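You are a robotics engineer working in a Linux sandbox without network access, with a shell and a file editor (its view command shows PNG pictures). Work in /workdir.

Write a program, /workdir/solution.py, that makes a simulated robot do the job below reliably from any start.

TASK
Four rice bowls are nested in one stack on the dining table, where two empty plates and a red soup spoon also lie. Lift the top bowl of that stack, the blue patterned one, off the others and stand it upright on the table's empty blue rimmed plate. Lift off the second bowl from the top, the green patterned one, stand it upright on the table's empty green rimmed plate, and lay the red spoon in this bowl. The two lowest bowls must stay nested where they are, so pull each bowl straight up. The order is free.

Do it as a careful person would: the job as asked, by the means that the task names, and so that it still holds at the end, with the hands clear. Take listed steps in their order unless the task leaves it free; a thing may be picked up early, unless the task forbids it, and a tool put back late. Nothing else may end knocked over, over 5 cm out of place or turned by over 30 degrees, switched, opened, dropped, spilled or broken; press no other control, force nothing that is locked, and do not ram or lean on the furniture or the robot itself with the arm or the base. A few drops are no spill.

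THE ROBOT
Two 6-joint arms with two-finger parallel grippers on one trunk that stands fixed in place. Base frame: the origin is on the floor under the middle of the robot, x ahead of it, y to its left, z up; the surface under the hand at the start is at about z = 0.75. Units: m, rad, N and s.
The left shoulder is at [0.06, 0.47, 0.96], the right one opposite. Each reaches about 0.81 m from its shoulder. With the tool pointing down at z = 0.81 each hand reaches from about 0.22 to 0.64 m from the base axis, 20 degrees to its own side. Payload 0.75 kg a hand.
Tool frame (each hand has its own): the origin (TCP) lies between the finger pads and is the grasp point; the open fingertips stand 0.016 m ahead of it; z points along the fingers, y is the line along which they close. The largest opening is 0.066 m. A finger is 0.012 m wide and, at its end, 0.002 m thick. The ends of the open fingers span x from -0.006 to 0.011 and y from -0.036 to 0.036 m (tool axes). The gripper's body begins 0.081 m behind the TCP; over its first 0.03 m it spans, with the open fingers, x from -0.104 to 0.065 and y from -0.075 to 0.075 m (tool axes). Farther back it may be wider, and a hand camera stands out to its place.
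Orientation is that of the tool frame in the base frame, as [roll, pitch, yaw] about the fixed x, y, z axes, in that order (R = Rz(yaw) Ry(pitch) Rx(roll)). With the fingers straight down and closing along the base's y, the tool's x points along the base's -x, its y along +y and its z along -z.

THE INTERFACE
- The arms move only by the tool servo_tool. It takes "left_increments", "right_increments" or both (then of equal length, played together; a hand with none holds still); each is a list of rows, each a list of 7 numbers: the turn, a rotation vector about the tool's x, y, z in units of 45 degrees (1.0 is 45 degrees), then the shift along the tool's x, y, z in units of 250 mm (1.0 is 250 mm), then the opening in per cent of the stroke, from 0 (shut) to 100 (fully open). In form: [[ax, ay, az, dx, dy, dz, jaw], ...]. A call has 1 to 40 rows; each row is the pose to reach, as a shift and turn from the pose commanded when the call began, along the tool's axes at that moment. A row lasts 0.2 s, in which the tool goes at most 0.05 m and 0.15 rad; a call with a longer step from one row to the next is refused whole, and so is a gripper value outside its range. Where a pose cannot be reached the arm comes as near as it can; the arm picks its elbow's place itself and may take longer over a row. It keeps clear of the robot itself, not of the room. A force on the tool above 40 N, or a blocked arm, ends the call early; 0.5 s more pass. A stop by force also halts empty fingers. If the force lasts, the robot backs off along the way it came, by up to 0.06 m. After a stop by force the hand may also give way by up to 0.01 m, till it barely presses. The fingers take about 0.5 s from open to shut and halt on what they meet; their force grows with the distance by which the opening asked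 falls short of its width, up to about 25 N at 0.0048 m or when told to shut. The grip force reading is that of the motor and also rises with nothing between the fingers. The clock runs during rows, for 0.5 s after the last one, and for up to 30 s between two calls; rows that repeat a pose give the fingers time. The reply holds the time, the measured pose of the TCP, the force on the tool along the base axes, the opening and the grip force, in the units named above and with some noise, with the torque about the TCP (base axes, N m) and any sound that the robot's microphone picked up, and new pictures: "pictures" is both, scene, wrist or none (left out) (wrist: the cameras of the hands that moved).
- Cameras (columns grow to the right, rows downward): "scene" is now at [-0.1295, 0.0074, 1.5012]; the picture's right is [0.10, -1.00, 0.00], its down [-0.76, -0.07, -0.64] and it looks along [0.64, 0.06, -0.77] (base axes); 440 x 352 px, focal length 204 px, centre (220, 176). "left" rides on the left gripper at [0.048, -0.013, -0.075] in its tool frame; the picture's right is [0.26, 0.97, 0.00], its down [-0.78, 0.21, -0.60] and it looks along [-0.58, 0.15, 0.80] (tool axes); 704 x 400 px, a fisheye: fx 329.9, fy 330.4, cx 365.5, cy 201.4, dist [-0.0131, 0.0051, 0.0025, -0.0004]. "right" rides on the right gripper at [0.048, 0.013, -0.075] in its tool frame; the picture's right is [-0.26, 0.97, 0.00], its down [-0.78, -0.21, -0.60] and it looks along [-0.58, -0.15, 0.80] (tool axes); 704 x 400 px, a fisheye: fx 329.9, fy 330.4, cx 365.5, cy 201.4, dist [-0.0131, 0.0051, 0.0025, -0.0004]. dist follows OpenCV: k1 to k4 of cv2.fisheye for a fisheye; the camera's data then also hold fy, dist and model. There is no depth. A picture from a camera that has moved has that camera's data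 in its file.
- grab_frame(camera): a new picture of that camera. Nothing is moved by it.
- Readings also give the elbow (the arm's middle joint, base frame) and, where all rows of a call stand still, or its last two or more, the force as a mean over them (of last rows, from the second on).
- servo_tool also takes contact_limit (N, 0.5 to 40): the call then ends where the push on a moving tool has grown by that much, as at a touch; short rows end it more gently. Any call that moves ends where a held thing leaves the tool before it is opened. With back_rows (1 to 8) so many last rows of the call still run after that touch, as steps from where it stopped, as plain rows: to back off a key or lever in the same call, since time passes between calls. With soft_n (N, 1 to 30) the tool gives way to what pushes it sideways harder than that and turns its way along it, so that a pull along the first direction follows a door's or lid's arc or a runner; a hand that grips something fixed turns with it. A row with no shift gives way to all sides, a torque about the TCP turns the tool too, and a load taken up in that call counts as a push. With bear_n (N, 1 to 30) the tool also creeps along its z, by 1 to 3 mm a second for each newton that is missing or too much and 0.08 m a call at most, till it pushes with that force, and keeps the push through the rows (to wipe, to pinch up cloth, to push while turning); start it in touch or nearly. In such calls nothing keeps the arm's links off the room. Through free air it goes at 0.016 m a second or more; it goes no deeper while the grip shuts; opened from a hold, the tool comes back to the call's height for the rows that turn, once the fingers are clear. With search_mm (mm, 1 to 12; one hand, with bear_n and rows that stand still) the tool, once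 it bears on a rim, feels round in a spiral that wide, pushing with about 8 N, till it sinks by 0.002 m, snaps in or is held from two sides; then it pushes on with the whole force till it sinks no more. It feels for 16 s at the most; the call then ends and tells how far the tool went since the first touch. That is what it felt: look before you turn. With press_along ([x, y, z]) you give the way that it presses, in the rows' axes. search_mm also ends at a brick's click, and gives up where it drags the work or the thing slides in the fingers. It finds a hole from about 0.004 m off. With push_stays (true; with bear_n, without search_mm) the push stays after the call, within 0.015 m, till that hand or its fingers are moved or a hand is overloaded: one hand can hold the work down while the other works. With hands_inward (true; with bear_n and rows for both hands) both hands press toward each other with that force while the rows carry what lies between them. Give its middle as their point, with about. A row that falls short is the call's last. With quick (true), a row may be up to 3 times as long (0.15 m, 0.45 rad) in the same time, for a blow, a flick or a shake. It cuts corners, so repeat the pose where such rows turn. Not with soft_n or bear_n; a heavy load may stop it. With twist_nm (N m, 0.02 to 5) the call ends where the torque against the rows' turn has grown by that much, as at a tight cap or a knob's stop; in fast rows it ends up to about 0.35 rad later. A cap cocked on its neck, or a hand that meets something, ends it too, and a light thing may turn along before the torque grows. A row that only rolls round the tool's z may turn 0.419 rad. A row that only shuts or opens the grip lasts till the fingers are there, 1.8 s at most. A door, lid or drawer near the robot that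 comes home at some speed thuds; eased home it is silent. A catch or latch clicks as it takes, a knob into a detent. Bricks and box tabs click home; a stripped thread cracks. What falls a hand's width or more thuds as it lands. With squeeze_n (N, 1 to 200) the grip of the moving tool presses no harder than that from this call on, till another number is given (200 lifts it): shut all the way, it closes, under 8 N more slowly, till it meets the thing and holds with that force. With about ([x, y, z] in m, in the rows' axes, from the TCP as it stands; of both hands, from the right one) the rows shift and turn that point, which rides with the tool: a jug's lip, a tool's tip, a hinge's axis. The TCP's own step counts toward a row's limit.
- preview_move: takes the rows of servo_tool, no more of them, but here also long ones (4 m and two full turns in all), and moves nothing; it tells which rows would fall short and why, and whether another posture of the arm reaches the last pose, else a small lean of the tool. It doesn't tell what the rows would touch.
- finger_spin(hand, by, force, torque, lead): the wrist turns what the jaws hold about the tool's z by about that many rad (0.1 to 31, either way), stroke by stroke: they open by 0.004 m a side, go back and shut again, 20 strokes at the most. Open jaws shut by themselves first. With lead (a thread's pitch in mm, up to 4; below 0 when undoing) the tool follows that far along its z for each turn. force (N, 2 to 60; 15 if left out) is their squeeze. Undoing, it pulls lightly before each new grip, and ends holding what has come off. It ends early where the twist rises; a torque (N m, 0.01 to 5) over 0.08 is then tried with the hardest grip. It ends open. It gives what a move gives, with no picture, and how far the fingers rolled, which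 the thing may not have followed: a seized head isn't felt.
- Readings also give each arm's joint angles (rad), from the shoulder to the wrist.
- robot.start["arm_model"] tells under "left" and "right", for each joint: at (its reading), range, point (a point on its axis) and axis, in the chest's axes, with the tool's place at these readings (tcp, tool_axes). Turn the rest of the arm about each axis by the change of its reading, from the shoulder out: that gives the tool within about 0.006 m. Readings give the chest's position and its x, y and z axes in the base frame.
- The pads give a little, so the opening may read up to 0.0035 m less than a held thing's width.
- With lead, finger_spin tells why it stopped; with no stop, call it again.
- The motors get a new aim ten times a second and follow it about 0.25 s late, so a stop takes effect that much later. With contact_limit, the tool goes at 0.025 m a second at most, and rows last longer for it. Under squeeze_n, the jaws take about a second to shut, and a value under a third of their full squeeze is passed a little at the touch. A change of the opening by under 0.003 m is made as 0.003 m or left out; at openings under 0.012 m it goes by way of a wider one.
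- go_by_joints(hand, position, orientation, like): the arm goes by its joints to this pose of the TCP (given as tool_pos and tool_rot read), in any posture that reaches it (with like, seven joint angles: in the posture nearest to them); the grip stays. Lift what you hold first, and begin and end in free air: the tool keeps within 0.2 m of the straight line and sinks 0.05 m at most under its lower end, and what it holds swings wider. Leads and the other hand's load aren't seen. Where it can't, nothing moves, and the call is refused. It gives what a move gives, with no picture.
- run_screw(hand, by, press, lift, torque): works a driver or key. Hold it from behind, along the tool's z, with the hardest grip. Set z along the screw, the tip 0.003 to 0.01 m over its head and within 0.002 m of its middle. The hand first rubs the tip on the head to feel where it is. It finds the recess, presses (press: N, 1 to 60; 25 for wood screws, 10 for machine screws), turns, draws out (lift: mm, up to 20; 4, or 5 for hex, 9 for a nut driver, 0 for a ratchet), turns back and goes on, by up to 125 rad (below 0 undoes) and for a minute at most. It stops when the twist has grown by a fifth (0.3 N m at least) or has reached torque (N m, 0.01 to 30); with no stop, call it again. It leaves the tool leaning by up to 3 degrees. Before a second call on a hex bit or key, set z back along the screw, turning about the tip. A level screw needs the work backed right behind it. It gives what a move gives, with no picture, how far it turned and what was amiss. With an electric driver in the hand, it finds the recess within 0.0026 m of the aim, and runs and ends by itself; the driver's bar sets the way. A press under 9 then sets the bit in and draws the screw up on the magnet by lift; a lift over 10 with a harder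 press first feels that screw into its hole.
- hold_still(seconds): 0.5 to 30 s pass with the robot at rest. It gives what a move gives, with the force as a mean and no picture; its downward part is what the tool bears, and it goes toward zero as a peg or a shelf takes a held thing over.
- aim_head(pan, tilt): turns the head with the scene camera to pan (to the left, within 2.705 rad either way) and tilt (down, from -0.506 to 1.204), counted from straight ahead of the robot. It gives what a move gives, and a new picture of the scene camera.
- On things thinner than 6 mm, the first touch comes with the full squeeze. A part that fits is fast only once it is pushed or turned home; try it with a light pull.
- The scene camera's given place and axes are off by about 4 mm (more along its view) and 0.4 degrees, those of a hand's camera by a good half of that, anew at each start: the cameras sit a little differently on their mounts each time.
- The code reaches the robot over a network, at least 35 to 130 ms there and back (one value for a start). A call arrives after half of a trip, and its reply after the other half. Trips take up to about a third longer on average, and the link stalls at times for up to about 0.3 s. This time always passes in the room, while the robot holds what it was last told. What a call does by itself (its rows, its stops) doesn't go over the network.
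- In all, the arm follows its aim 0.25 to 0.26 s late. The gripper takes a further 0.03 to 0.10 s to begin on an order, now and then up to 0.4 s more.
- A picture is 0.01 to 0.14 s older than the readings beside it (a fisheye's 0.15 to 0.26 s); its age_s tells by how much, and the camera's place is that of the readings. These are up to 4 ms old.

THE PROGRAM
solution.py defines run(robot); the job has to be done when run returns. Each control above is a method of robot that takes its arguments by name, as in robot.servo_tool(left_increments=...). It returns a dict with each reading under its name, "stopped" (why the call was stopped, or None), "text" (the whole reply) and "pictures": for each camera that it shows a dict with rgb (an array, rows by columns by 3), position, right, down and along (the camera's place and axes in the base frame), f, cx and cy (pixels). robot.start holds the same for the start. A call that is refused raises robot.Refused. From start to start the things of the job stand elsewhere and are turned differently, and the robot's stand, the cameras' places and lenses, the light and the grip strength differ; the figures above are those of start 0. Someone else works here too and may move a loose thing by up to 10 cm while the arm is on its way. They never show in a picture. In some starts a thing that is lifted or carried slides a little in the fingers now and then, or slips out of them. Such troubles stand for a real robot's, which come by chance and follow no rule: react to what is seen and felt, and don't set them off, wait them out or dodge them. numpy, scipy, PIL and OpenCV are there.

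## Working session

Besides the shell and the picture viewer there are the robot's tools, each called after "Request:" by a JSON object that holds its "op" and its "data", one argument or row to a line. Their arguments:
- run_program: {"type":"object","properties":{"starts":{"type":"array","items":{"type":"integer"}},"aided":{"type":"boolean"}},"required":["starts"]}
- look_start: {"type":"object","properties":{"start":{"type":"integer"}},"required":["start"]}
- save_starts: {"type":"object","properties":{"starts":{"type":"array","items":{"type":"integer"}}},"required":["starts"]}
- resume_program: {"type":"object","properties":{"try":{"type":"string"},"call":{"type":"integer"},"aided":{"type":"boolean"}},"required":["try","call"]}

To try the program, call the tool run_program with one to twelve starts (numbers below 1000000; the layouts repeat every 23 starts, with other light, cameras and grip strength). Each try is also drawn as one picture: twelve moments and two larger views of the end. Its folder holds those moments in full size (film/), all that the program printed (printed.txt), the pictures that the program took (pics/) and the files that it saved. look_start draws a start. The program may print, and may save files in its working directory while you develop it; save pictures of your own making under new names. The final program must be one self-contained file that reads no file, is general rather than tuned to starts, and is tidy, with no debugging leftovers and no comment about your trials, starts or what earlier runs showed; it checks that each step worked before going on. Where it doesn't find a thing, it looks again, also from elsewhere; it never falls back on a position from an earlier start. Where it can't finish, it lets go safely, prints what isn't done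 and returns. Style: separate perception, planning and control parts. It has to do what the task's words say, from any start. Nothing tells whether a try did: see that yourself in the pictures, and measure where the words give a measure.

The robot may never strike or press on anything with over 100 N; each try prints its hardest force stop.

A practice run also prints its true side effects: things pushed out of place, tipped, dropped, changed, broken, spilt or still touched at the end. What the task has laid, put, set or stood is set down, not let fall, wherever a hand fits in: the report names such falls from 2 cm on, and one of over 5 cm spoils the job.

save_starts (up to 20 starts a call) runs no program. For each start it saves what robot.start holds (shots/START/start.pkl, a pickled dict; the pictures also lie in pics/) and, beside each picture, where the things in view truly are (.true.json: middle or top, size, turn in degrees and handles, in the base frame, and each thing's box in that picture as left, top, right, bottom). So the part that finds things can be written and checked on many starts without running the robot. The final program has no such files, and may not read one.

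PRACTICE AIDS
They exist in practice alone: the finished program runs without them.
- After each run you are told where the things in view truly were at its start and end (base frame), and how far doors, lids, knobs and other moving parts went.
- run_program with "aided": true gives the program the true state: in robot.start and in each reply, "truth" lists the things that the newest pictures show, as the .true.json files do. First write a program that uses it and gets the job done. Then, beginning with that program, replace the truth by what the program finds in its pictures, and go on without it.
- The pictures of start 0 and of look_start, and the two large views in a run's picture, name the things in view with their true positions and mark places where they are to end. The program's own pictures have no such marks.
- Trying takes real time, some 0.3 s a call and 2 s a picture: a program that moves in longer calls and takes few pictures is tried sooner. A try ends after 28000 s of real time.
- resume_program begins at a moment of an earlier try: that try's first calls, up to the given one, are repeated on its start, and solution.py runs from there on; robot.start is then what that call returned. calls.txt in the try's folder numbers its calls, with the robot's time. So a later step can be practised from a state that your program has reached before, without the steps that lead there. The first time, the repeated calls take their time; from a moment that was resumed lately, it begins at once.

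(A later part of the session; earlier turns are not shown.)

```bash
cd /workdir && cat src/p2.py src/p3.py
```

```text
# ======================================================================================
# Perception: edges and fitting
# ======================================================================================

def sample(image, pixels, outside=0.0, order=1):
    return map_coordinates(image, [pixels[..., 1], pixels[..., 0]], order=order, cval=outside)


def falling_edges(image, hidden, pixels, normals, reach, least):
    """Where the image falls most steeply along each normal, and whether that edge is usable."""
    offsets = np.arange(-reach - 2.0, reach + 2.01, 0.5)
    probes = pixels[:, None] + normals[:, None] * offsets[None, :, None]
    fall = -2 * gaussian_filter1d(sample(image, probes), 1.6, axis=1, order=1)
    fall[sample(hidden, probes, outside=1, order=0) > 0] = 0
    fall[:, :3] = fall[:, -3:] = 0
    rows = np.arange(len(pixels))
    best = np.clip(fall.argmax(axis=1), 1, len(offsets) - 2)
    before, peak, after = fall[rows, best - 1], fall[rows, best], fall[rows, best + 1]
    found = (peak > least) & (before > 0) & (after > 0)
    offset = offsets[best] + 0.25 * (before - after) / np.minimum(before - 2 * peak + after, -1e-6)
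    return pixels + normals * np.where(found, offset, 0.0)[:, None], found


def robust_fit(misfit, start, sigma, scale, noise=1.0, rounds=5):
    """Least squares with Cauchy weights on misfit(x), and a zero-mean prior of this sigma on x."""
    x, sigma = np.array(start, dtype=float), np.asarray(sigma, dtype=float)
    hessian = np.eye(len(x))
    for _ in range(rounds):
        residual = misfit(x)
        J = np.column_stack([(misfit(x + 1e-3 * step) - residual) / 1e-3 for step in np.diag(sigma)])
        weight = 1 / (1 + (residual / scale) ** 2) / noise ** 2
        hessian = J.T @ (J * weight[:, None]) + np.eye(len(x))
        x = x - sigma * np.linalg.solve(hessian, J.T @ (weight * residual) + x / sigma)
    return x, np.linalg.inv(hessian) * np.outer(sigma, sigma)


def told_camera(picture):
    axes = np.column_stack([picture["right"], picture["down"], picture["along"]])
    return Pose(picture["position"], nearest_rotation(axes))


class Shot:
    """A picture with its lens and the camera's pose as far as it is known."""

    def __init__(self, picture, camera=None):
        self.rgb = np.asarray(picture["rgb"])
        self.lens = Lens(picture)
        self.camera = camera or told_camera(picture)
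        self.hidden = self._border()
        colour = self.rgb.astype(np.float32)
        # China is neutral and wood is warm, in light and in shade alike.
        self.paleness = np.minimum(colour[..., 2] - colour[..., 0], 10.0)
        self.redness = colour @ np.float32([1, -2, 1])

    def _border(self):
        rows, columns = self.rgb.shape[:2]
        hidden = np.ones((rows, columns), np.uint8)
        hidden[3:-3, 3:-3] = 0
        if self.lens.dist is not None:
            v, u = np.mgrid[:rows, :columns]
            hidden[np.hypot(u - self.lens.centre[0], v - self.lens.centre[1]) > 355] = 1
        return hidden

    def hide(self, mask):
        """Leaves out the patches of this mask, with a margin."""
        patches = cv2.morphologyEx(mask.astype(np.uint8), cv2.MORPH_OPEN, np.ones((5, 5)))
        margin = 3 if self.lens.dist is None else 7
        self.hidden = self.hidden | cv2.dilate(patches, np.ones((margin, margin)))
        return self

    def hide_robot(self):
        """Leaves out the black parts of the picture: fingers, hands and arms."""
        return self.hide(self.rgb.max(axis=2) < 75)

    def project(self, points, camera=None):
        return self.lens.pixels((camera or self.camera).to_inner(points))

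    def on_plane(self, pixels, z):
        """Where the rays of these pixels meet the level plane at z."""
        rays = self.lens.rays(pixels) @ self.camera.R.T
        return self.camera.p + rays * (z - self.camera.p[2]) / np.minimum(rays[..., 2:], -1e-3)

    def sees(self, pixels):
        return sample(self.hidden, pixels, outside=1, order=0) == 0

    def colours(self, pixels):
        return np.stack([sample(self.rgb[..., i].astype(float), pixels) for i in range(3)], axis=-1)


# ======================================================================================
# Perception: the hand camera's seat on the gripper
# ======================================================================================

def finger_outline(opening):
    """Points on the straight edges of both fingertips in the tool frame, and their tangents."""
    half = opening / 2
    edges = (((0.0090, half - 0.0002, 0.016), (-0.0006, half - 0.0002, 0.016), 0.25, 0.75, 8),
             ((-0.0006, half - 0.0002, 0.016), (-0.0161, half + 0.0037, -0.030), 0.06, 1.0, 24),
             ((0.0164, half + 0.0172, -0.020), (0.0090, half + 0.0022, 0.016), 0.0, 0.92, 24))
    points, tangents = [], []
    for start, end, first, last, count in edges:
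        span = np.subtract(end, start)
        points.append(start + span * np.linspace(first, last, count)[:, None])
        tangents.append(np.tile(unit(span), (count, 1)))
    points, tangents, mirror = np.vstack(points), np.vstack(tangents), np.array([1, -1, 1])
    return np.vstack([points, points * mirror]), np.vstack([tangents, -tangents * mirror])


def locate_hand_camera(picture, told, opening):
    """The camera's pose in the tool frame, corrected by where the open fingers appear."""
    shot = Shot(picture)
    darkness = -np.sqrt(shot.rgb.max(axis=2).astype(np.float32))
    points, tangents = finger_outline(opening)
    x = np.zeros(4)
    for reach in (18, 10, 5, 3):
        pixels = shot.project(points, told.shifted(x[:3]))
        along = unit(shot.project(points + 1e-4 * tangents, told.shifted(x[:3])) - pixels)
        normals = np.column_stack([-along[:, 1], along[:, 0]])
        edges, found = falling_edges(darkness, shot.hidden, pixels, normals, reach, 0.6)

        def misfit(x):
            gap = shot.project(points[found], told.shifted(x[:3])) - edges[found]
            return np.sum(gap * normals[found], axis=1) - x[3]

        x, _ = robust_fit(misfit, x, [0.003, 0.003, 0.003, 0.3], max(0.4, reach / 6))
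    return told.shifted(x[:3]), float(np.sum(np.abs(misfit(x)) < 0.8)) / len(points)


# ======================================================================================
# Perception: plates and bowls
# ======================================================================================

# How far edges are sought in each round of a fit, in pixels.
SCENE_REACHES = (4, 2.5, 2)
NEAR_REACHES = (14, 7, 3)
WIDE_REACHES = (30, 18, 9, 4, 3)


def outward_normals(pixels):
    """Unit normals of a closed outline."""
    along = unit(np.roll(pixels, -1, axis=0) - np.roll(pixels, 1, axis=0))
    normals = np.column_stack([along[:, 1], -along[:, 0]])
    return normals * np.sign(np.sum(normals * (pixels - pixels.mean(axis=0))))


class Thing:
    """Something on the table, with a pose and an outline that can be fitted to pictures."""

    def __init__(self, pose):
        self.pose = pose

    def at(self, pose):
        twin = copy.copy(self)
        twin.pose = pose
        return twin

    def in_view(self, shot, local, dishes):
        """The pixels of these points of the thing, and which of them are in view."""
        points = self.pose.to_outer(local)
        pixels = shot.project(points)
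        free = shot.sees(pixels)
        for dish in dishes:
            free &= ~dish.covers(shot.camera.p, points, 0.001)
        return pixels, free


class Dish(Thing):
    """A plate, a bowl or a stack of bowls: circles about one axis, with the origin at the foot."""

    doubt = np.array([0.003, 0.003, 0.0, 0.0, 0.0, 0.0])  # of the shifts along x, y, z and the turns about them

    def __init__(self, foot, rims, body=()):
        super().__init__(Pose(foot))
        self.rims, self.body = list(rims), list(body)
        self.under = None  # the plate that it stands on
        self.handled_at = None  # the bearing of the part of the rim that has to stay free for a hand

    @classmethod
    def plate(cls, xy):
        return cls([xy[0], xy[1], TABLE_Z], [(PLATE_RADIUS, PLATE_HEIGHT)])

    @classmethod
    def bowls(cls, xy, count=1, foot_z=TABLE_Z):
        rims = [(BOWL_RADIUS, BOWL_HEIGHT + k * BOWL_PITCH) for k in range(count)]
        return cls([xy[0], xy[1], foot_z], rims, BOWL_BODY)

    @property
    def radius(self):
        return self.rims[-1][0]

    @property
    def top(self):
        return self.pose.to_outer([0.0, 0.0, self.rims[-1][1]])

    @property
    def tilt(self):
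        return float(np.arccos(min(self.pose.R[2, 2], 1.0)))

    def recount(self, change):
        """One bowl more or fewer in this stack."""
        self.rims = Dish.bowls((0, 0), len(self.rims) + change).rims

    def covers(self, eye, points, margin, but=None):
        """Whether the lines of sight from the eye through these points pass through the dish."""
        eye, points = self.pose.to_inner(eye), self.pose.to_inner(points)
        rays = points - eye
        covered = np.zeros(len(points), bool)
        for ring in self.rims + self.body:
            if ring != but:
                travel = (ring[1] - eye[2]) / np.minimum(rays[:, 2:], -1e-6)
                covered |= np.linalg.norm(eye[:2] + rays[:, :2] * travel, axis=1) < ring[0] + margin
        return covered

    def gap(self, points):
        """How far these points stay from the dish."""
        radii, heights = np.array(sorted(self.rims + self.body, key=lambda ring: ring[1])).T
        local = self.pose.to_inner(points)
        beside = np.hypot(local[:, 0], local[:, 1]) - np.interp(local[:, 2] + 0.01, heights, radii)
        return np.maximum(beside, local[:, 2] - heights[-1]).min()

    def outline(self, shot, others):
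        """The rim points that stand out against the table, with their pixels and outward normals."""
        parts = []
        for rim in self.rims:
            local = circle(*rim, 180)
            points = self.pose.to_outer(local)
            pixels = shot.project(points)
            normals = outward_normals(pixels)
            free = shot.sees(pixels) & ~self.covers(shot.camera.p, points, 0.0, but=rim)
            for other in others:
                free &= ~other.covers(shot.camera.p, points, 0.003)
            behind = shot.colours(pixels + 5 * normals)
            free &= (behind[:, 0] > behind[:, 2]) | (behind.min(axis=1) > 120)
            parts.append((local[free], pixels[free], normals[free]))
        return [np.vstack(part) for part in zip(*parts)]

    @staticmethod
    def contrast(shot):
        return shot.paleness


class Sighting:
    """Things and camera, moved within their doubts till the outlines fit one picture.

    camera_at maps six numbers of unit doubt to the camera's pose; guesses are level shifts to
    begin with for some of the things; screens are dishes that only hide what is behind them.
    """

    def __init__(self, shot, things, camera_at, reaches, guesses=None, screens=()):
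        shot = copy.copy(shot)
        twists = np.array([np.pad((guesses or {}).get(thing, (0.0, 0.0)), (0, 4)) for thing in things])
        doubts = np.maximum([thing.doubt for thing in things], np.abs(twists))
        free = doubts > 0
        x = np.concatenate([np.zeros(7), twists[free]])
        sigma = np.concatenate([np.ones(6), [0.4], doubts[free]])

        def poses(x):
            twists[free] = x[7:]
            return [thing.pose.nudged(twist, about=thing.top) for thing, twist in zip(things, twists)]

        def gaps(x):
            camera = camera_at(x[:6])
            return [np.sum((shot.project(pose.to_outer(local), camera) - edges) * normals, axis=1) + x[6]
                    for pose, (local, edges, normals) in zip(poses(x), matches)]

        for reach in reaches:
            shot.camera = camera_at(x[:6])
            placed = [thing.at(pose) for thing, pose in zip(things, poses(x))]
            matches, expected = [], []
            for thing in placed:
                others = [other for other in placed if other is not thing] + list(screens)
                local, pixels, normals = thing.outline(shot, others)
                edges, found = falling_edges(thing.contrast(shot), shot.hidden, pixels, normals, reach, 4.0)
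                matches.append((local[found], edges[found], normals[found]))
                expected.append(len(local))
            x, covariance = robust_fit(lambda x: np.concatenate(gaps(x)), x, sigma,
                                       max(0.6, reach / 5), noise=1.5, rounds=3)
        tolerance, self.share, self.least = (0.7, 0.7, 60) if shot.lens.dist is None else (1.4, 0.5, 22)
        self.camera_error, self.camera_doubt = x[:6], covariance[:6, :6]
        self.pose = dict(zip(things, poses(x)))
        self.expected = dict(zip(things, expected))
        self.support = {thing: int(np.sum(np.abs(gap) < tolerance)) for thing, gap in zip(things, gaps(x))}
        self.gaps = gaps(x); self.matches = matches  #D

    def shows(self, dish):
        return self.support[dish] >= max(self.least, self.share * self.expected[dish])

    def shows_well(self, dish):
        return self.support[dish] >= max(self.least, 40, 0.7 * self.expected[dish])

    def misses(self, dish):
        """Whether the dish should have been seen and was not."""
        return self.expected[dish] >= 1.3 * self.least and not self.shows(dish)

    def allows(self, dish):
        """Whether the little that could be seen of the dish, if anything, is there."""
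        return self.support[dish] >= self.share * self.expected[dish] - 5

    def vouches(self, dish):
        """Whether the dish is seen, or is hidden against its own plate, which is seen."""
        return self.shows(dish) or (not self.misses(dish) and dish.under is not None and self.shows(dish.under))


def table_grid(cell, border, z):
    """Points at the height z over the work area and a border round it."""
    xs, ys = (np.arange(low - border, high + border, cell) for low, high in WORK_AREA)
    return np.stack([*np.meshgrid(xs, ys, indexing="ij"), np.full((len(xs), len(ys)), z)], axis=-1)


def find_rings(shot, radius, z, count):
    """Middles of the likeliest pale discs of this radius on the level plane at z."""
    cell = 0.003
    grid = table_grid(cell, radius, z)
    pixels = shot.project(grid)
    pale = cv2.GaussianBlur(sample(shot.paleness, pixels), (0, 0), 1.2)
    slope = np.stack(np.gradient(pale), axis=-1)
    slope *= (shot.sees(pixels) / (np.linalg.norm(slope, axis=-1) + 4.0))[..., None]
    half = int(radius / cell) + 5
    offsets = np.stack(np.mgrid[-half:half + 1, -half:half + 1], axis=-1) * cell
    ring = np.exp(-0.5 * ((np.linalg.norm(offsets, axis=-1) - radius) / 0.003) ** 2)
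    inward = -unit(offsets) * (ring / ring.sum())[..., None]
    score = sum(cv2.filter2D(slope[..., i].astype(float), -1, inward[..., i],
                             borderType=cv2.BORDER_CONSTANT) for i in range(2))
    peaks = (score == cv2.dilate(score, np.ones((13, 13)))) & (score > 0.08)
    for axis, (low, high) in enumerate(WORK_AREA):
        peaks &= (grid[..., axis] > low) & (grid[..., axis] < high)
    return list(grid[peaks][np.argsort(-score[peaks])[:count], :2])


def could_stand(dish, xy, places):
    """Whether someone can have shifted the dish here, when the dishes are at these places."""
    if dish.under is not None:
        return level_distance(xy, places[dish.under].p) < 0.05
    others = [pose for other, pose in places.items() if other is not dish and other.under is None]
    return level_distance(xy, dish.top) < 0.125 and all(level_distance(xy, pose.p) > 0.1 for pose in others)


def follow_dishes(shot, dishes, camera_at, reaches, screens=()):
    """Moves the dishes to where the picture shows them, also those that someone has shifted.

    A dish that is seen at a shallow angle is easily mistaken for another, and is left where it was.
    """
    seen, guesses = Sighting(shot, dishes, camera_at, reaches, screens=screens), {}
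    below = [dish for dish in dishes if unit(shot.camera.p - dish.top)[2] > 0.55]
    for dish in below:
        for xy in find_rings(shot, dish.radius, dish.top[2], 4) if seen.misses(dish) else []:
            if could_stand(dish, xy, seen.pose):
                tried = {**guesses, dish: xy - dish.top[:2]}
                other = Sighting(shot, dishes, camera_at, reaches, tried, screens)
                if other.shows_well(dish) and sum(other.support.values()) > sum(seen.support.values()):
                    seen, guesses = other, tried
                    break
    for dish in below:
        if seen.vouches(dish) and not seen.shows(dish):
            dish.pose = dish.pose.shifted(seen.pose[dish.under].p - dish.under.pose.p)
    for dish in filter(seen.shows, below):
        dish.pose = seen.pose[dish]
    return seen


def find_dishes(shot, model, known=()):
    """All dishes like this model that the scene camera shows beside the known ones, clearest first."""
    found = []
    for xy in find_rings(shot, model.radius, model.top[2], 8):
        dish = model.at(Pose([xy[0], xy[1], model.pose.p[2]]))
        seen = Sighting(shot, [dish], lambda _: shot.camera, SCENE_REACHES, screens=known)
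        if seen.shows(dish):
            found.append((seen.support[dish], dish.at(seen.pose[dish])))
    distinct = []
    for _, dish in sorted(found, key=lambda entry: -entry[0]):
        if all(level_distance(dish.top, other.top) > model.radius for other in distinct):
            distinct.append(dish)
    return distinct


def colour_name(tint):
    """Name of a colour that is given relative to the white china beside it."""
    red, green, blue = tint
    if tint.max() - tint.min() < 0.04:
        return None
    if red >= max(green, blue):
        return "brown" if green - blue > 0.2 * (red - blue) else "red"
    return "blue" if blue > green else "green"


def plate_colour(shot, plate, others):
    """Colour of the thin band inside a plate's edge, if it is blue or green."""
    radii = np.arange(0.066, 0.0785, 0.0005)
    points = np.stack([plate.pose.to_outer(circle(r, PLATE_HEIGHT - 0.001)) for r in radii], axis=1)
    pixels = shot.project(points)
    free = shot.sees(pixels).all(axis=1)
    for other in others:
        free &= ~other.covers(shot.camera.p, points[:, -1], 0.012)
    if free.sum() < 20:
        return None
    colours = shot.colours(pixels[free])
    band = colours[np.arange(len(colours)), colours[..., 0].argmin(axis=1)]
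    tint = np.median(band / np.maximum(colours[:, :4].mean(axis=1), 1.0), axis=0)
    name = colour_name(tint)
    return name if name in ("blue", "green") else None


def band_colours(shot, stack):
    """Colours of the bands under the rims of a stack that is seen from the side, top one first."""
    step, slack = 0.0005, 0.008
    count = len(stack.rims)
    depths = np.arange(BAND_DEPTH - slack, BAND_DEPTH + (count - 1) * BOWL_PITCH + slack + step, step)
    facing = bearing(shot.camera.p - stack.top)
    wall = np.array([heading(facing + angle) for angle in np.linspace(-0.3, 0.3, 21)]) * 0.056
    profile = np.median(shot.colours(shot.project(stack.top + wall - depths[:, None, None] * UP)), axis=1)
    white = np.percentile(profile[int(slack / step):-int(slack / step)], 60, axis=0)
    tints = gaussian_filter1d(profile / np.maximum(white, 1.0), 1.0, axis=0)
    strength = np.ptp(tints, axis=1)
    strength -= gaussian_filter1d(strength, 0.003 / step)
    comb = np.round(np.arange(count) * BOWL_PITCH / step).astype(int)
    first = max(range(len(depths) - comb[-1]), key=lambda i: strength[i + comb].min())
    return [colour_name(tint) for tint in tints[first + comb]]


# ======================================================================================
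# Perception: a bowl that has fallen
# ======================================================================================

# A bowl at any tilt shows an edge all along its rim, and plain china just inside it.
RIM, MOUTH = circle(BOWL_RADIUS, 0.0, 48), circle(0.8 * BOWL_RADIUS, 0.0, 48)


def rim_signs(shot, plates, blur):
    """Two images: nearness to an edge of china, the plates' aside, and how unlike plain china a pixel is."""
    china = (shot.rgb[..., 2] > 0.72 * shot.rgb[..., 0]).astype(np.uint8)
    china = cv2.dilate(cv2.morphologyEx(china, cv2.MORPH_OPEN, np.ones((5, 5))), np.ones((5, 5))) > 0
    light = cv2.GaussianBlur(shot.rgb[..., 2], (0, 0), 1.2)
    edges = (cv2.Canny(light, 12, 28, L2gradient=True) > 0) & china & (shot.hidden == 0)
    rows, columns = np.nonzero(edges)
    points = shot.on_plane(np.column_stack([columns, rows]), TABLE_Z + PLATE_HEIGHT)
    for plate in plates:
        band = np.abs(np.linalg.norm(points - plate.top, axis=1) - PLATE_RADIUS + 0.003) < 0.007
        edges[rows[band], columns[band]] = False
    distance = cv2.distanceTransform((~edges).astype(np.uint8), cv2.DIST_L2, 3)
    nearness = np.exp(-0.5 * (distance / blur) ** 2)
    return nearness, np.maximum(nearness, ~china & (shot.hidden == 0))


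class RimEvidence:
    """What several pictures together tell of where a bowl's rim may be."""

    def __init__(self, shots, plates, blur):
        self.shots = shots
        self.edges, self.flaws = zip(*(rim_signs(shot, plates, blur) for shot in shots))

    def _mean(self, images, points):
        return np.mean([sample(image, shot.project(points)) for shot, image in zip(self.shots, images)], axis=0)

    def score(self, rim):
        return np.mean(self._mean(self.edges, rim.to_outer(RIM)) - self._mean(self.flaws, rim.to_outer(MOUTH)))

    def candidates(self, near, count):
        """The best poses of a rim on a grid of places round this one, and of tilts."""
        cell, pad, half = 0.004, 15, np.array([36, 44, 8])
        middle = np.array([near[0], near[1], TABLE_Z + BOWL_HEIGHT + 0.03])
        steps = np.meshgrid(*(np.arange(-n - pad, n + pad + 1) for n in half), indexing="ij")
        grid = middle + cell * np.stack(steps, axis=-1)
        votes = [(100 * self._mean(images, grid)).astype(np.int16) for images in (self.edges, self.flaws)]
        leans = np.arange(-8, 9) * 0.13
        tilts = [turn([a, b, 0.0]) for a in leans for b in leans if np.hypot(a, b) < 1.05]
        scores = np.zeros((len(tilts), *(2 * half + 1)), np.int16)
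        for score, R in zip(scores, tilts):
            for ring, vote in ((RIM, votes[0]), (MOUTH, -votes[1])):
                for corner in np.round(ring @ R.T / cell).astype(int) + pad:
                    score += vote[tuple(map(slice, corner, corner + score.shape))]
        best, tilt = scores.max(axis=0), scores.argmax(axis=0)
        peaks = np.argwhere(best == maximum_filter(best, (5, 5, 3)))
        peaks = peaks[np.argsort(-best[tuple(peaks.T)])[:count]]
        return [Pose(middle + cell * (peak - half), tilts[tilt[tuple(peak)]]) for peak in peaks]

    def refined(self, rim):
        def moved(x):
            return rim.nudged(np.append(x, 0.0) * [0.003, 0.003, 0.003, 0.05, 0.05, 0.0])

        return moved(minimize(lambda x: -self.score(moved(x)), np.zeros(5), options={"eps": 0.03, "maxiter": 12}).x)


def find_fallen_bowl(shots, near, dishes):
    """The bowl, upright or not, that these pictures show besides the known dishes, or None."""
    plates = [dish for dish in dishes if not dish.body]
    coarse, fine = RimEvidence(shots, plates, 3.0), RimEvidence(shots, plates, 1.8)
    rims = [fine.refined(coarse.refined(rim)) for rim in coarse.candidates(near, 10)]
    note('rims', near=near, rims=[(fine.score(rim), rim.p, rim.R) for rim in rims], dishes=[(d.pose.p, d.pose.R, d.rims) for d in dishes])  #D
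    for rim in sorted(rims, key=fine.score, reverse=True):
        bowl = Dish.bowls((0, 0)).at(rim @ Pose(-BOWL_HEIGHT * UP))
        under = [dish.top[2] for dish in dishes if dish.body and level_distance(dish.top, bowl.top) < 0.06]
        lowest = max(under) + 0.6 * BOWL_PITCH if under else TABLE_Z + BOWL_HEIGHT - 0.006
        if fine.score(rim) > 0.24 and bowl.top[2] > lowest and bowl.tilt < 1.1:
            return bowl
    return None


def nested_in(bowl, dishes):
    """The bowls on whose axis this one stands, or None."""
    return next((dish for dish in dishes
                 if dish.body and bowl.tilt < 0.2 and level_distance(bowl.top, dish.top) < 0.018), None)
```

```bash
cd /workdir && cat src/p4.py src/p5.py
```

```text
# ======================================================================================
# Perception: the stove
# ======================================================================================

class Stove(Thing):
    """The stove behind the dishes. Its frame lies under the middle of its dark red front, with x into it."""

    HALF_WIDTH, FRONT = 0.165, (0.016, 0.066)  # the front's lower and upper edges
    # Upright boxes, each by two corners and its height: body, controls, pot and can, pot handle.
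    BOXES = (((0.0, -0.165), (0.26, 0.165), 0.08), ((-0.021, -0.138), (0.0, -0.05), 0.062),
             ((0.03, -0.165), (0.26, 0.14), 0.18), ((-0.008, 0.005), (0.03, 0.075), 0.18))
    doubt = np.array([0.008, 0.008, 0.0, 0.0, 0.0, 0.02])

    @property
    def top(self):
        return self.pose.p

    @classmethod
    def contour(cls, margin=0.0):
        """A line down one side of the front, along its lower edge and up the other side."""
        side, low, high = cls.HALF_WIDTH + margin, cls.FRONT[0] - 1.5 * margin, cls.FRONT[1]
        corners = [(0.0, side, high), (0.0, side, low), (0.0, -side, low), (0.0, -side, high)]
        return np.vstack([np.linspace(start, end, count)[1:-1]
                          for start, end, count in zip(corners, corners[1:], (12, 80, 12))])

    def gap(self, points):
        """How far these points stay from the stove."""
        local = self.pose.to_inner(points)
        return min(np.column_stack([low - local[:, :2], local[:, :2] - high, local[:, 2] - height]).max(axis=1).min()
                   for low, high, height in self.BOXES)

    def outline(self, shot, others):
        local = self.contour()
        pixels, free = self.in_view(shot, local, others)
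        normals = unit(shot.project(self.pose.to_outer(self.contour(0.001))) - pixels)
        along = unit(np.gradient(pixels, axis=0))
        normals = unit(normals - along * np.sum(normals * along, axis=1, keepdims=True))
        return local[free], pixels[free], normals[free]

    @staticmethod
    def contrast(shot):
        red, green = (shot.rgb[..., i].astype(np.float32) for i in (0, 1))
        return 150 * (red - green) / (red + green + 20)


def find_stove(shot, dishes):
    """The stove as the scene camera shows it, or None."""
    places = table_grid(0.008, 0.1, TABLE_Z).reshape(-1, 1, 3)
    places = places[places[:, 0, 0] > min(dish.top[0] for dish in dishes)]
    inside, outside = (sample(Stove.contrast(shot), shot.project(places + Stove.contour(margin)))
                       for margin in (-0.01, 0.01))
    stove = Stove(Pose(places[np.argmax(np.sum(inside - outside, axis=1)), 0]))
    seen = Sighting(shot, [stove], lambda _: shot.camera, SCENE_REACHES, screens=dishes)
    note('stove', sup=(seen.support[stove], seen.expected[stove]), p=seen.pose[stove].p)  #D
    return stove.at(seen.pose[stove]) if seen.support[stove] >= max(30, 0.5 * seen.expected[stove]) else None


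# ======================================================================================
# Perception: the spoon
# ======================================================================================

class Spoon(Thing):
    """The red spoon. Its frame lies on the table under its middle, with x toward the handle's end."""

    HEAD = np.array([-0.0325, 0.0, 0.011])  # the middle of the head's rim
    HEAD_SIZE = np.array([0.0243, 0.0169, 0.0])
    HANDLE = np.array([[-0.008, 0.0, 0.010], [0.051, 0.0, 0.0246]])
    HANDLE_WIDTH = 0.0126
    GRIP = np.array([0.005, 0.0, 0.012])  # on the handle, a little behind the head
    HEEL = np.array([-0.045, 0.0, 0.0])  # what comes lowest when the head is dipped
    DIP = 0.38  # the tilt at which the handle just clears a bowl's rim
    doubt = np.array([0.01, 0.01, 0.0, 0.0, 0.0, 0.15])

    @property
    def top(self):
        return self.pose.to_outer(self.HANDLE[0])

    @classmethod
    def contour(cls, margin=0.0):
        """A closed line round head and handle, this far outside their edges."""
        side = (cls.HANDLE_WIDTH / 2 + margin) * np.array([0.0, 1.0, 0.0])
        along = np.linspace(*cls.HANDLE, 26)[1:]
        end = cls.HANDLE[1] + [margin, 0.0, 0.0] + np.outer(np.linspace(-0.6, 0.6, 5), side)
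        head = cls.HEAD + circle(1.0, 0.0, 48)[4:-3] * (cls.HEAD_SIZE + [margin, margin, 0.0])
        return np.vstack([head, along - side, end, along[::-1] + side])

    def outline(self, shot, others):
        local = self.contour()
        pixels, free = self.in_view(shot, local, others)
        return local[free], pixels[free], outward_normals(pixels)[free]

    def likeness(self, shot, red, screens):
        """How much redder the picture is just inside the outline than just outside it."""
        inside, outside = self.contour(-0.005), self.contour(0.006)
        pixels, free = self.in_view(shot, np.vstack([inside, outside]), screens)
        return ((sample(red, pixels) - 0.3) * free) @ np.repeat([1, -1], len(inside)) / len(inside)

    @staticmethod
    def contrast(shot):
        return shot.redness


class OverturnedSpoon(Spoon):
    """The spoon lying face down, as it may after a slip."""

    HEAD = np.array([-0.0325, 0.0, 0.005])
    HANDLE = np.array([[-0.008, 0.0, 0.0085], [0.051, 0.0, 0.002]])
    GRIP = np.array([0.002, 0.0, 0.006])
    HEEL = np.array([-0.057, 0.0, 0.0])
    DIP = 0.58


def bright_red(shot):
    """From 0 for wood and china to 1 for bright red; dark red counts for little."""
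    red, blue = shot.rgb[..., 0].astype(np.float32), shot.rgb[..., 2]
    hue = np.clip((shot.redness / (red + 20) - 0.12) / 0.25, 0, 1)
    wood = (red - blue > 50) & (hue == 0)
    level = np.median(red[wood]) if wood.any() else 180.0
    return hue * np.clip((red / level - 0.4) / 0.35, 0, 1)


def red_spots(shot, red, count):
    """Places on the table where something red is as large as the spoon's head."""
    cell = 0.003
    grid = table_grid(cell, 0.04, TABLE_Z + Spoon.HEAD[2])
    flat = sample(red, shot.project(grid))
    score = cv2.GaussianBlur(flat, (0, 0), 0.007 / cell) - cv2.GaussianBlur(flat, (0, 0), 0.02 / cell)
    peaks = (score == cv2.dilate(score, np.ones((9, 9)))) & (score > 0.1)
    return grid[peaks][np.argsort(-score[peaks])[:count]]


def find_spoon(shot, camera_at, screens, last=None):
    """The spoon on the table, face up or down, with the sighting that shows it, or None.

    Near the pose where it was last seen, less of it has to be in view than elsewhere.
    """
    red, searches = bright_red(shot), []
    if last is not None:
        steps = np.linspace(-0.018, 0.018, 7)
        searches.append((35, [last.pose @ Pose([along, across, 0.0]) for along in steps[::2] for across in steps]))
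    for spot in red_spots(shot, red, 6):
        turns = [turn(yaw * UP) for yaw in np.arange(0, 2 * np.pi, 0.12)]
        searches.append((60, [Pose(spot - R @ Spoon.HEAD, R) for R in turns]))
    find_spoon.all = []  #D
    for least, poses in searches:
        found = None
        for kind in (Spoon, OverturnedSpoon):
            spoon = max(map(kind, poses), key=lambda spoon: spoon.likeness(shot, red, screens))
            if spoon.likeness(shot, red, screens) > 0.25:
                seen = Sighting(shot, [spoon], camera_at, WIDE_REACHES[1:], screens=screens)
                find_spoon.all.append((kind.__name__[0], seen.support[spoon], seen.expected[spoon]))  #D
                if seen.support[spoon] >= max(least, 0.65 * seen.expected[spoon]):
                    found, least = (spoon.at(seen.pose[spoon]), seen), seen.support[spoon] + 3
        if found:
            return found
    return None


def red_area_in(shot, bowl):
    """How much red is seen through the bowl's mouth, in square metres of that mouth."""
    cell = 0.002
    offsets = np.mgrid[-0.05:0.05:cell, -0.05:0.05:cell].reshape(2, -1).T
    offsets = offsets[np.linalg.norm(offsets, axis=1) < 0.05]
    pixels = shot.project(bowl.top + np.pad(offsets, ((0, 0), (0, 1))))
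    return float(np.sum(sample(bright_red(shot), pixels) > 0.3)) * cell ** 2


# ======================================================================================
# Planning: views
# ======================================================================================

TRAVEL_Z = 0.95
EASY_REACH = 0.555  # from shoulder to wrist; a straighter arm reads its friction as a large force


def park_pose(arm):
    return Pose([0.30, 0.35 * arm.sign, 1.03], np.diag([-1.0, 1.0, -1.0]))


def toward_shoulder(arm, point):
    return heading(bearing(arm.kinematics.shoulder - point))


def overreach(arm, hand):
    """By how much this pose stretches the arm beyond its easy reach."""
    return max(np.linalg.norm(hand.to_outer(arm.kinematics.wrist) - arm.kinematics.shoulder) - EASY_REACH, 0.0)


def eased(arm, hand):
    """A pose in free air, drawn toward the shoulder where it would stretch the arm far."""
    return hand.shifted(max(overreach(arm, hand) - 0.018, 0.0) * toward_shoulder(arm, hand.p))


def viewing_pose(arm, point, pitch, distance, rise):
    """A pose short of this point whose camera faces it from the side of the arm's shoulder."""
    outward = toward_shoulder(arm, point)
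    z = -np.cos(pitch) * UP - np.sin(pitch) * outward
    x = np.cos(pitch) * outward - np.sin(pitch) * UP
    return Pose(point + distance * outward + rise * UP, np.column_stack([x, np.cross(z, x), z]))


def top_view(arm, dish):
    return viewing_pose(arm, dish.top, 0.0, 0.03, 0.0)


def slanting_view(arm, dish):
    """The pose from which a bowl's far rim stands out against the table, not against its plate."""
    return viewing_pose(arm, dish.top, 0.0, 0.08, 0.0)


def side_view(arm, stack):
    """The pose from which the camera sees the bands under the stack's rims."""
    return viewing_pose(arm, stack.top, 0.38, 0.10, -0.03)


def survey_views(arm, place):
    """Poses that look down on this place from three sides, leaning as far as the reach demands."""
    point = np.array([place[0], place[1], TABLE_Z + 0.05])
    lean = np.append(np.zeros(3), np.cross(UP, toward_shoulder(arm, point)))
    for swing in (-0.75, 0.0, 0.75):
        upright = viewing_pose(arm, point, 0.0, 0.08, 0.18).nudged([0, 0, 0, 0, 0, swing], about=point)
        views = (upright.nudged(angle * lean, about=point) for angle in np.arange(0.0, 0.7, 0.05))
        view = next((view for view in views if not overreach(arm, view) and arm.reaches(view)), None)
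        if view is not None:
            yield view.shifted(max(TRAVEL_Z - view.p[2], 0.0) * UP)


# ======================================================================================
# Planning: room for the hand
# ======================================================================================

def box_points(xs, ys, z):
    return np.array([[x, y, z] for x in xs for y in ys])


# The underside of the hand in the tool frame: the rail, the two brackets and the fingers' roots.
HAND_BODY = np.vstack([box_points((-0.022, 0.022), np.linspace(-0.075, 0.075, 7), -0.081),
                       box_points((0.04, 0.065), (-0.025, 0.0, 0.025), -0.068),
                       box_points((-0.06, -0.08, -0.104), (-0.035, 0.0, 0.035), -0.1),
                       box_points((-0.02, 0.02), (-0.045, 0.045), -0.05)])


def hand_points(opening):
    """The underside of the hand, and the outer faces of the fingers at this opening."""
    rows = ((0.0, 0.009, 0.002, FINGER_TIP), (-0.008, 0.013, 0.0095, -0.002), (-0.016, 0.016, 0.017, -0.02),
            (-0.018, 0.018, 0.023, -0.035))
    fingers = [box_points((back, front), (-opening / 2 - thick, opening / 2 + thick), z) for back, front, thick, z in rows]
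    return np.vstack([HAND_BODY, *fingers])


def clearance(points, things):
    """How far these points stay from the dishes and the stove."""
    return min((thing.gap(points) for thing in things), default=np.inf)


def backed_off(hand, distance):
    return hand.shifted(-distance * hand.R[:, 2])


def cheapest(options, feasible):
    return next((option for option in sorted(options, key=lambda option: option[0]) if feasible(option)), None)


# ======================================================================================
# Planning: bowls
# ======================================================================================

PINCH_BEARING = np.radians(112.5)  # each hand pinches on its own side, a little toward the robot
PINCH_LEAN = 0.29  # the fingers lie along the bowl's sloping wall
PINCH_DEPTH = 0.006  # of the fingertips under the rim; the next rim is BOWL_PITCH under it
PINCH_RADIUS = 0.0532
RIM_OPENING = 0.034
LOOSE_DEPTH = 0.015  # a fallen bowl's place is less sure, and it has no other rim close under its own
LOOSE_OPENING = 0.046


def rim_pinch(bowl, side, sign, depth):
    """The pose that pinches the top bowl's wall at this bearing, with the tool's y outward or inward."""
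    axis = bowl.pose.R[:, 2]
    outward = bowl.pose.R @ heading(side)
    z = -np.cos(PINCH_LEAN) * axis - np.sin(PINCH_LEAN) * outward
    y = (np.cos(PINCH_LEAN) * outward - np.sin(PINCH_LEAN) * axis) * sign
    rim = bowl.top + PINCH_RADIUS * outward
    return Pose(rim + (depth - FINGER_TIP) * z, np.column_stack([np.cross(y, z), y, z]))


def loose_pinches(arm, bowl, obstacles):
    """Clear pinches on a fallen bowl, each with a cost and the bowl's pose in the hand.

    High on the rim is best. Fingers that lean a little off the wall turn the bowl into line.
    """
    usual = rim_pinch(bowl, PINCH_BEARING * arm.sign, arm.sign, LOOSE_DEPTH)
    points = hand_points(LOOSE_OPENING)
    for side, sign, off in itertools.product(np.arange(32) * np.pi / 16, (1, -1), (0.0, 0.17, 0.34)):
        aligned = rim_pinch(bowl, side, sign, LOOSE_DEPTH)
        hand = aligned @ Pose(R=turn([off * sign, 0.0, 0.0]))
        stretch, body = overreach(arm, backed_off(hand, 0.06)), hand.to_outer(points)
        clear = clearance(body, obstacles) > 0.003 and body[:, 2].min() > TABLE_Z + 0.03
        if clear and stretch < 0.03 and abs(hand.R[2, 0]) < 0.3:
            unusual = np.linalg.norm(usual.twist_to(hand)[3:])
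            cost = 0.2 * unusual ** 2 + 8 * off ** 2 + 40 * stretch - 150 * hand.p[2]
            yield cost, hand, aligned.inverse() @ bowl.pose


def righting(hand, held, yaw):
    """The hand's way that lifts the held bowl clear and turns it upright about its middle."""
    bowl = hand.shifted(0.035 * UP) @ held
    twist, middle = bowl.twist_to(Pose(bowl.p, turn(yaw * UP))), bowl.to_outer(BOWL_HEIGHT / 2 * UP)
    return [bowl.nudged(part * twist, about=middle) @ held.inverse() for part in np.linspace(0, 1, 7)]


def plan_loose_pinch(arm, bowl, obstacles):
    """The best pinch on a fallen bowl, the bowl's pose in the hand and the way to right it, or None."""
    for _, hand, held in sorted(loose_pinches(arm, bowl, obstacles), key=lambda option: option[0])[:24]:
        way_in = [backed_off(hand, 0.07), hand]
        for yaw in sorted(np.arange(-7, 8) * 0.4, key=abs) if all(map(arm.reaches, way_in)) else []:
            way = righting(hand, held, yaw)
            if (max(overreach(arm, pose) for pose in way) < 0.03 and overreach(arm, way[-1]) < 0.01
                    and arm.reaches(way[-1]) and arm.trace(way_in + way) is not None):
                return hand, held, way
    return None


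def seat_on(dish):
    """Where the foot of a bowl rests on this plate or in this bowl."""
    rise = len(dish.rims) * BOWL_PITCH if dish.body else PLATE_FLOOR
    return dish.pose.p + rise * UP


def setting_pose(held, base, upright):
    """The hand's pose with the held bowl on the base; a deep pinch stays clear of the rim under it."""
    depth = BOWL_HEIGHT - held.to_inner([0.0, 0.0, FINGER_TIP])[2]
    short = 1.5 * max(depth - 0.008, 0.0) if base.body else 0.0
    return Pose(seat_on(base) + short * UP, upright) @ held.inverse()


def low_path(start, end, dishes):
    """Poses of a bowl from over start to over end, as low as the dishes on the way allow.

    It goes higher over bowls, whose rims would catch its foot if it has sagged in the fingers.
    """
    twist, path = start.twist_to(end), []
    count = int(max(np.linalg.norm(twist[:2]), np.linalg.norm(twist[3:]) / 3.5) / 0.02) + 2
    for part in np.linspace(0, 1, count):
        pose = start.nudged(part * twist)
        floor = max(dish.top[2] + 0.008 * bool(dish.body) - max(level_distance(pose.p, dish.top) - dish.radius - 0.035, 0.0)
                    for dish in dishes)
        pose.p[2] = max(floor, TABLE_Z + PLATE_HEIGHT) + 0.016
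        path.append(pose)
    return path


def plan_carrying(arm, base, dishes):
    """The held bowl's turn over the base, as near its present one as may be, and the hand's way there."""
    held = arm.load.pose
    start = arm.pose @ held

    def option(yaw):
        end = Pose(seat_on(base), turn((bearing(start.R[:, 0]) + yaw) * UP))
        way = [pose @ held.inverse() for pose in low_path(start, end, dishes)]
        return yaw ** 2 + 50 * max(overreach(arm, way[-1]) - 0.02, 0.0), end.R, way

    best = cheapest(map(option, np.arange(-8, 9) * 0.3),
                    lambda option: arm.reaches(option[2][-1]) and arm.trace(option[2]) is not None)
    return best and best[1:]


# ======================================================================================
# Planning: the spoon
# ======================================================================================

SPOON_OPENING = 0.032
SPOON_SLANT = 0.3  # jaws that close along a steeper line roll the flat handle over


def spoon_grasps(arm, spoon, dishes, stoves):
    """Clear poses of the hand on the spoon's handle, each with a cost and the spoon in the hand.

    A hand that closes a little askew turns the spoon into line.
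    """
    grip = spoon.pose.to_outer(spoon.GRIP)
    outward = bearing(toward_shoulder(arm, grip))
    way_in = np.vstack([hand_points(SPOON_OPENING) - back * UP for back in (0.0, 0.015, 0.03, 0.05, 0.08, 0.11)])
    for lean, swing, askew, flip in itertools.product(np.arange(0.1, 1.15, 0.1), np.arange(-4, 5) * 0.25,
                                                      (-0.5, -0.25, 0.0, 0.25, 0.5), (1, -1)):
        along = heading(bearing(spoon.pose.R[:, 0]) + askew)
        z = -np.cos(lean) * UP - np.sin(lean) * heading(outward + swing)
        y = flip * unit(np.cross(z, along))
        x = np.cross(y, z)
        if abs(y[2]) > SPOON_SLANT:
            continue
        depth = (max(spoon.GRIP[2] - 0.002, 0.007) - 0.009 * abs(y[2]) - 0.004 * abs(x[2])) / np.cos(lean)
        hand = Pose(grip + (depth - FINGER_TIP) * z - 0.004 * x, np.column_stack([x, y, z]))
        gaps = np.array([clearance(hand.to_outer(way_in), things) for things in (dishes, stoves)])
        if gaps.min() > -0.003:  # the shapes of hand, dishes and stove are all a little generous
            facing = np.arccos(np.clip(unit(x * [1, 1, 0]) @ heading(outward), -1, 1))
            cost = (lean ** 2 + 8 * y[2] ** 2 + 2 * askew ** 2 + 0.1 * facing ** 2
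                    + np.sum((np.maximum(0.016 - gaps, 0.0) / 0.012) ** 2) + 400 * overreach(arm, hand) ** 2)
            aligned = turn(askew * UP) @ spoon.pose.R
            yield cost, hand, spoon.at(hand.inverse() @ Pose(grip - aligned @ spoon.GRIP, aligned))


def spoon_layings(arm, start, held, bowl, obstacles):
    """Clear poses that hold the spoon just over its rest in the bowl, with their costs.

    The handle is kept away from the part of the rim by which the bowl is still to be lifted.
    """
    for yaw, flatter in itertools.product(np.arange(0, 2 * np.pi, np.pi / 12), (0.0, 0.18)):
        if bowl.handled_at is not None and np.cos(yaw - bowl.handled_at) > np.cos(1.1):
            continue
        R = turn(yaw * UP) @ turn([0.0, flatter - held.DIP, 0.0])
        heel = bowl.top - 0.014 * heading(yaw) + (0.084 * flatter - 0.042) * UP
        hand = Pose(heel - R @ held.HEEL, R) @ held.pose.inverse()
        if clearance(hand.to_outer(HAND_BODY), obstacles) > 0.01:
            swing = np.linalg.norm(start.twist_to(hand)[3:])
            away = max(hand.R[:, 2] @ toward_shoulder(arm, bowl.top), 0.0)
            yield 0.15 * swing ** 2 + 3 * flatter + 2 * away, hand


def plan_laying(arm, start, held, bowl, obstacles):
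    """The best pose that lays the held spoon in the bowl, or None."""
    best = cheapest(spoon_layings(arm, start, held, bowl, obstacles), lambda option: arm.reaches(option[1]))


def plan_spoon_grasp(arm, spoon, bowl, dishes, stoves, barred):
    """The best grasp, unlike the barred ones, from which this arm can lay the spoon in the bowl, or None."""
    def feasible(option):
        _, hand, held = option
        return (all(np.linalg.norm(hand.twist_to(other) * [10, 10, 10, 1, 1, 1]) > 0.35 for other in barred)
                and arm.reaches(hand) and arm.reaches(backed_off(hand, 0.1))
                and plan_laying(arm, hand, held, bowl, dishes + stoves) is not None)

    return cheapest(spoon_grasps(arm, spoon, dishes, stoves), feasible)
```

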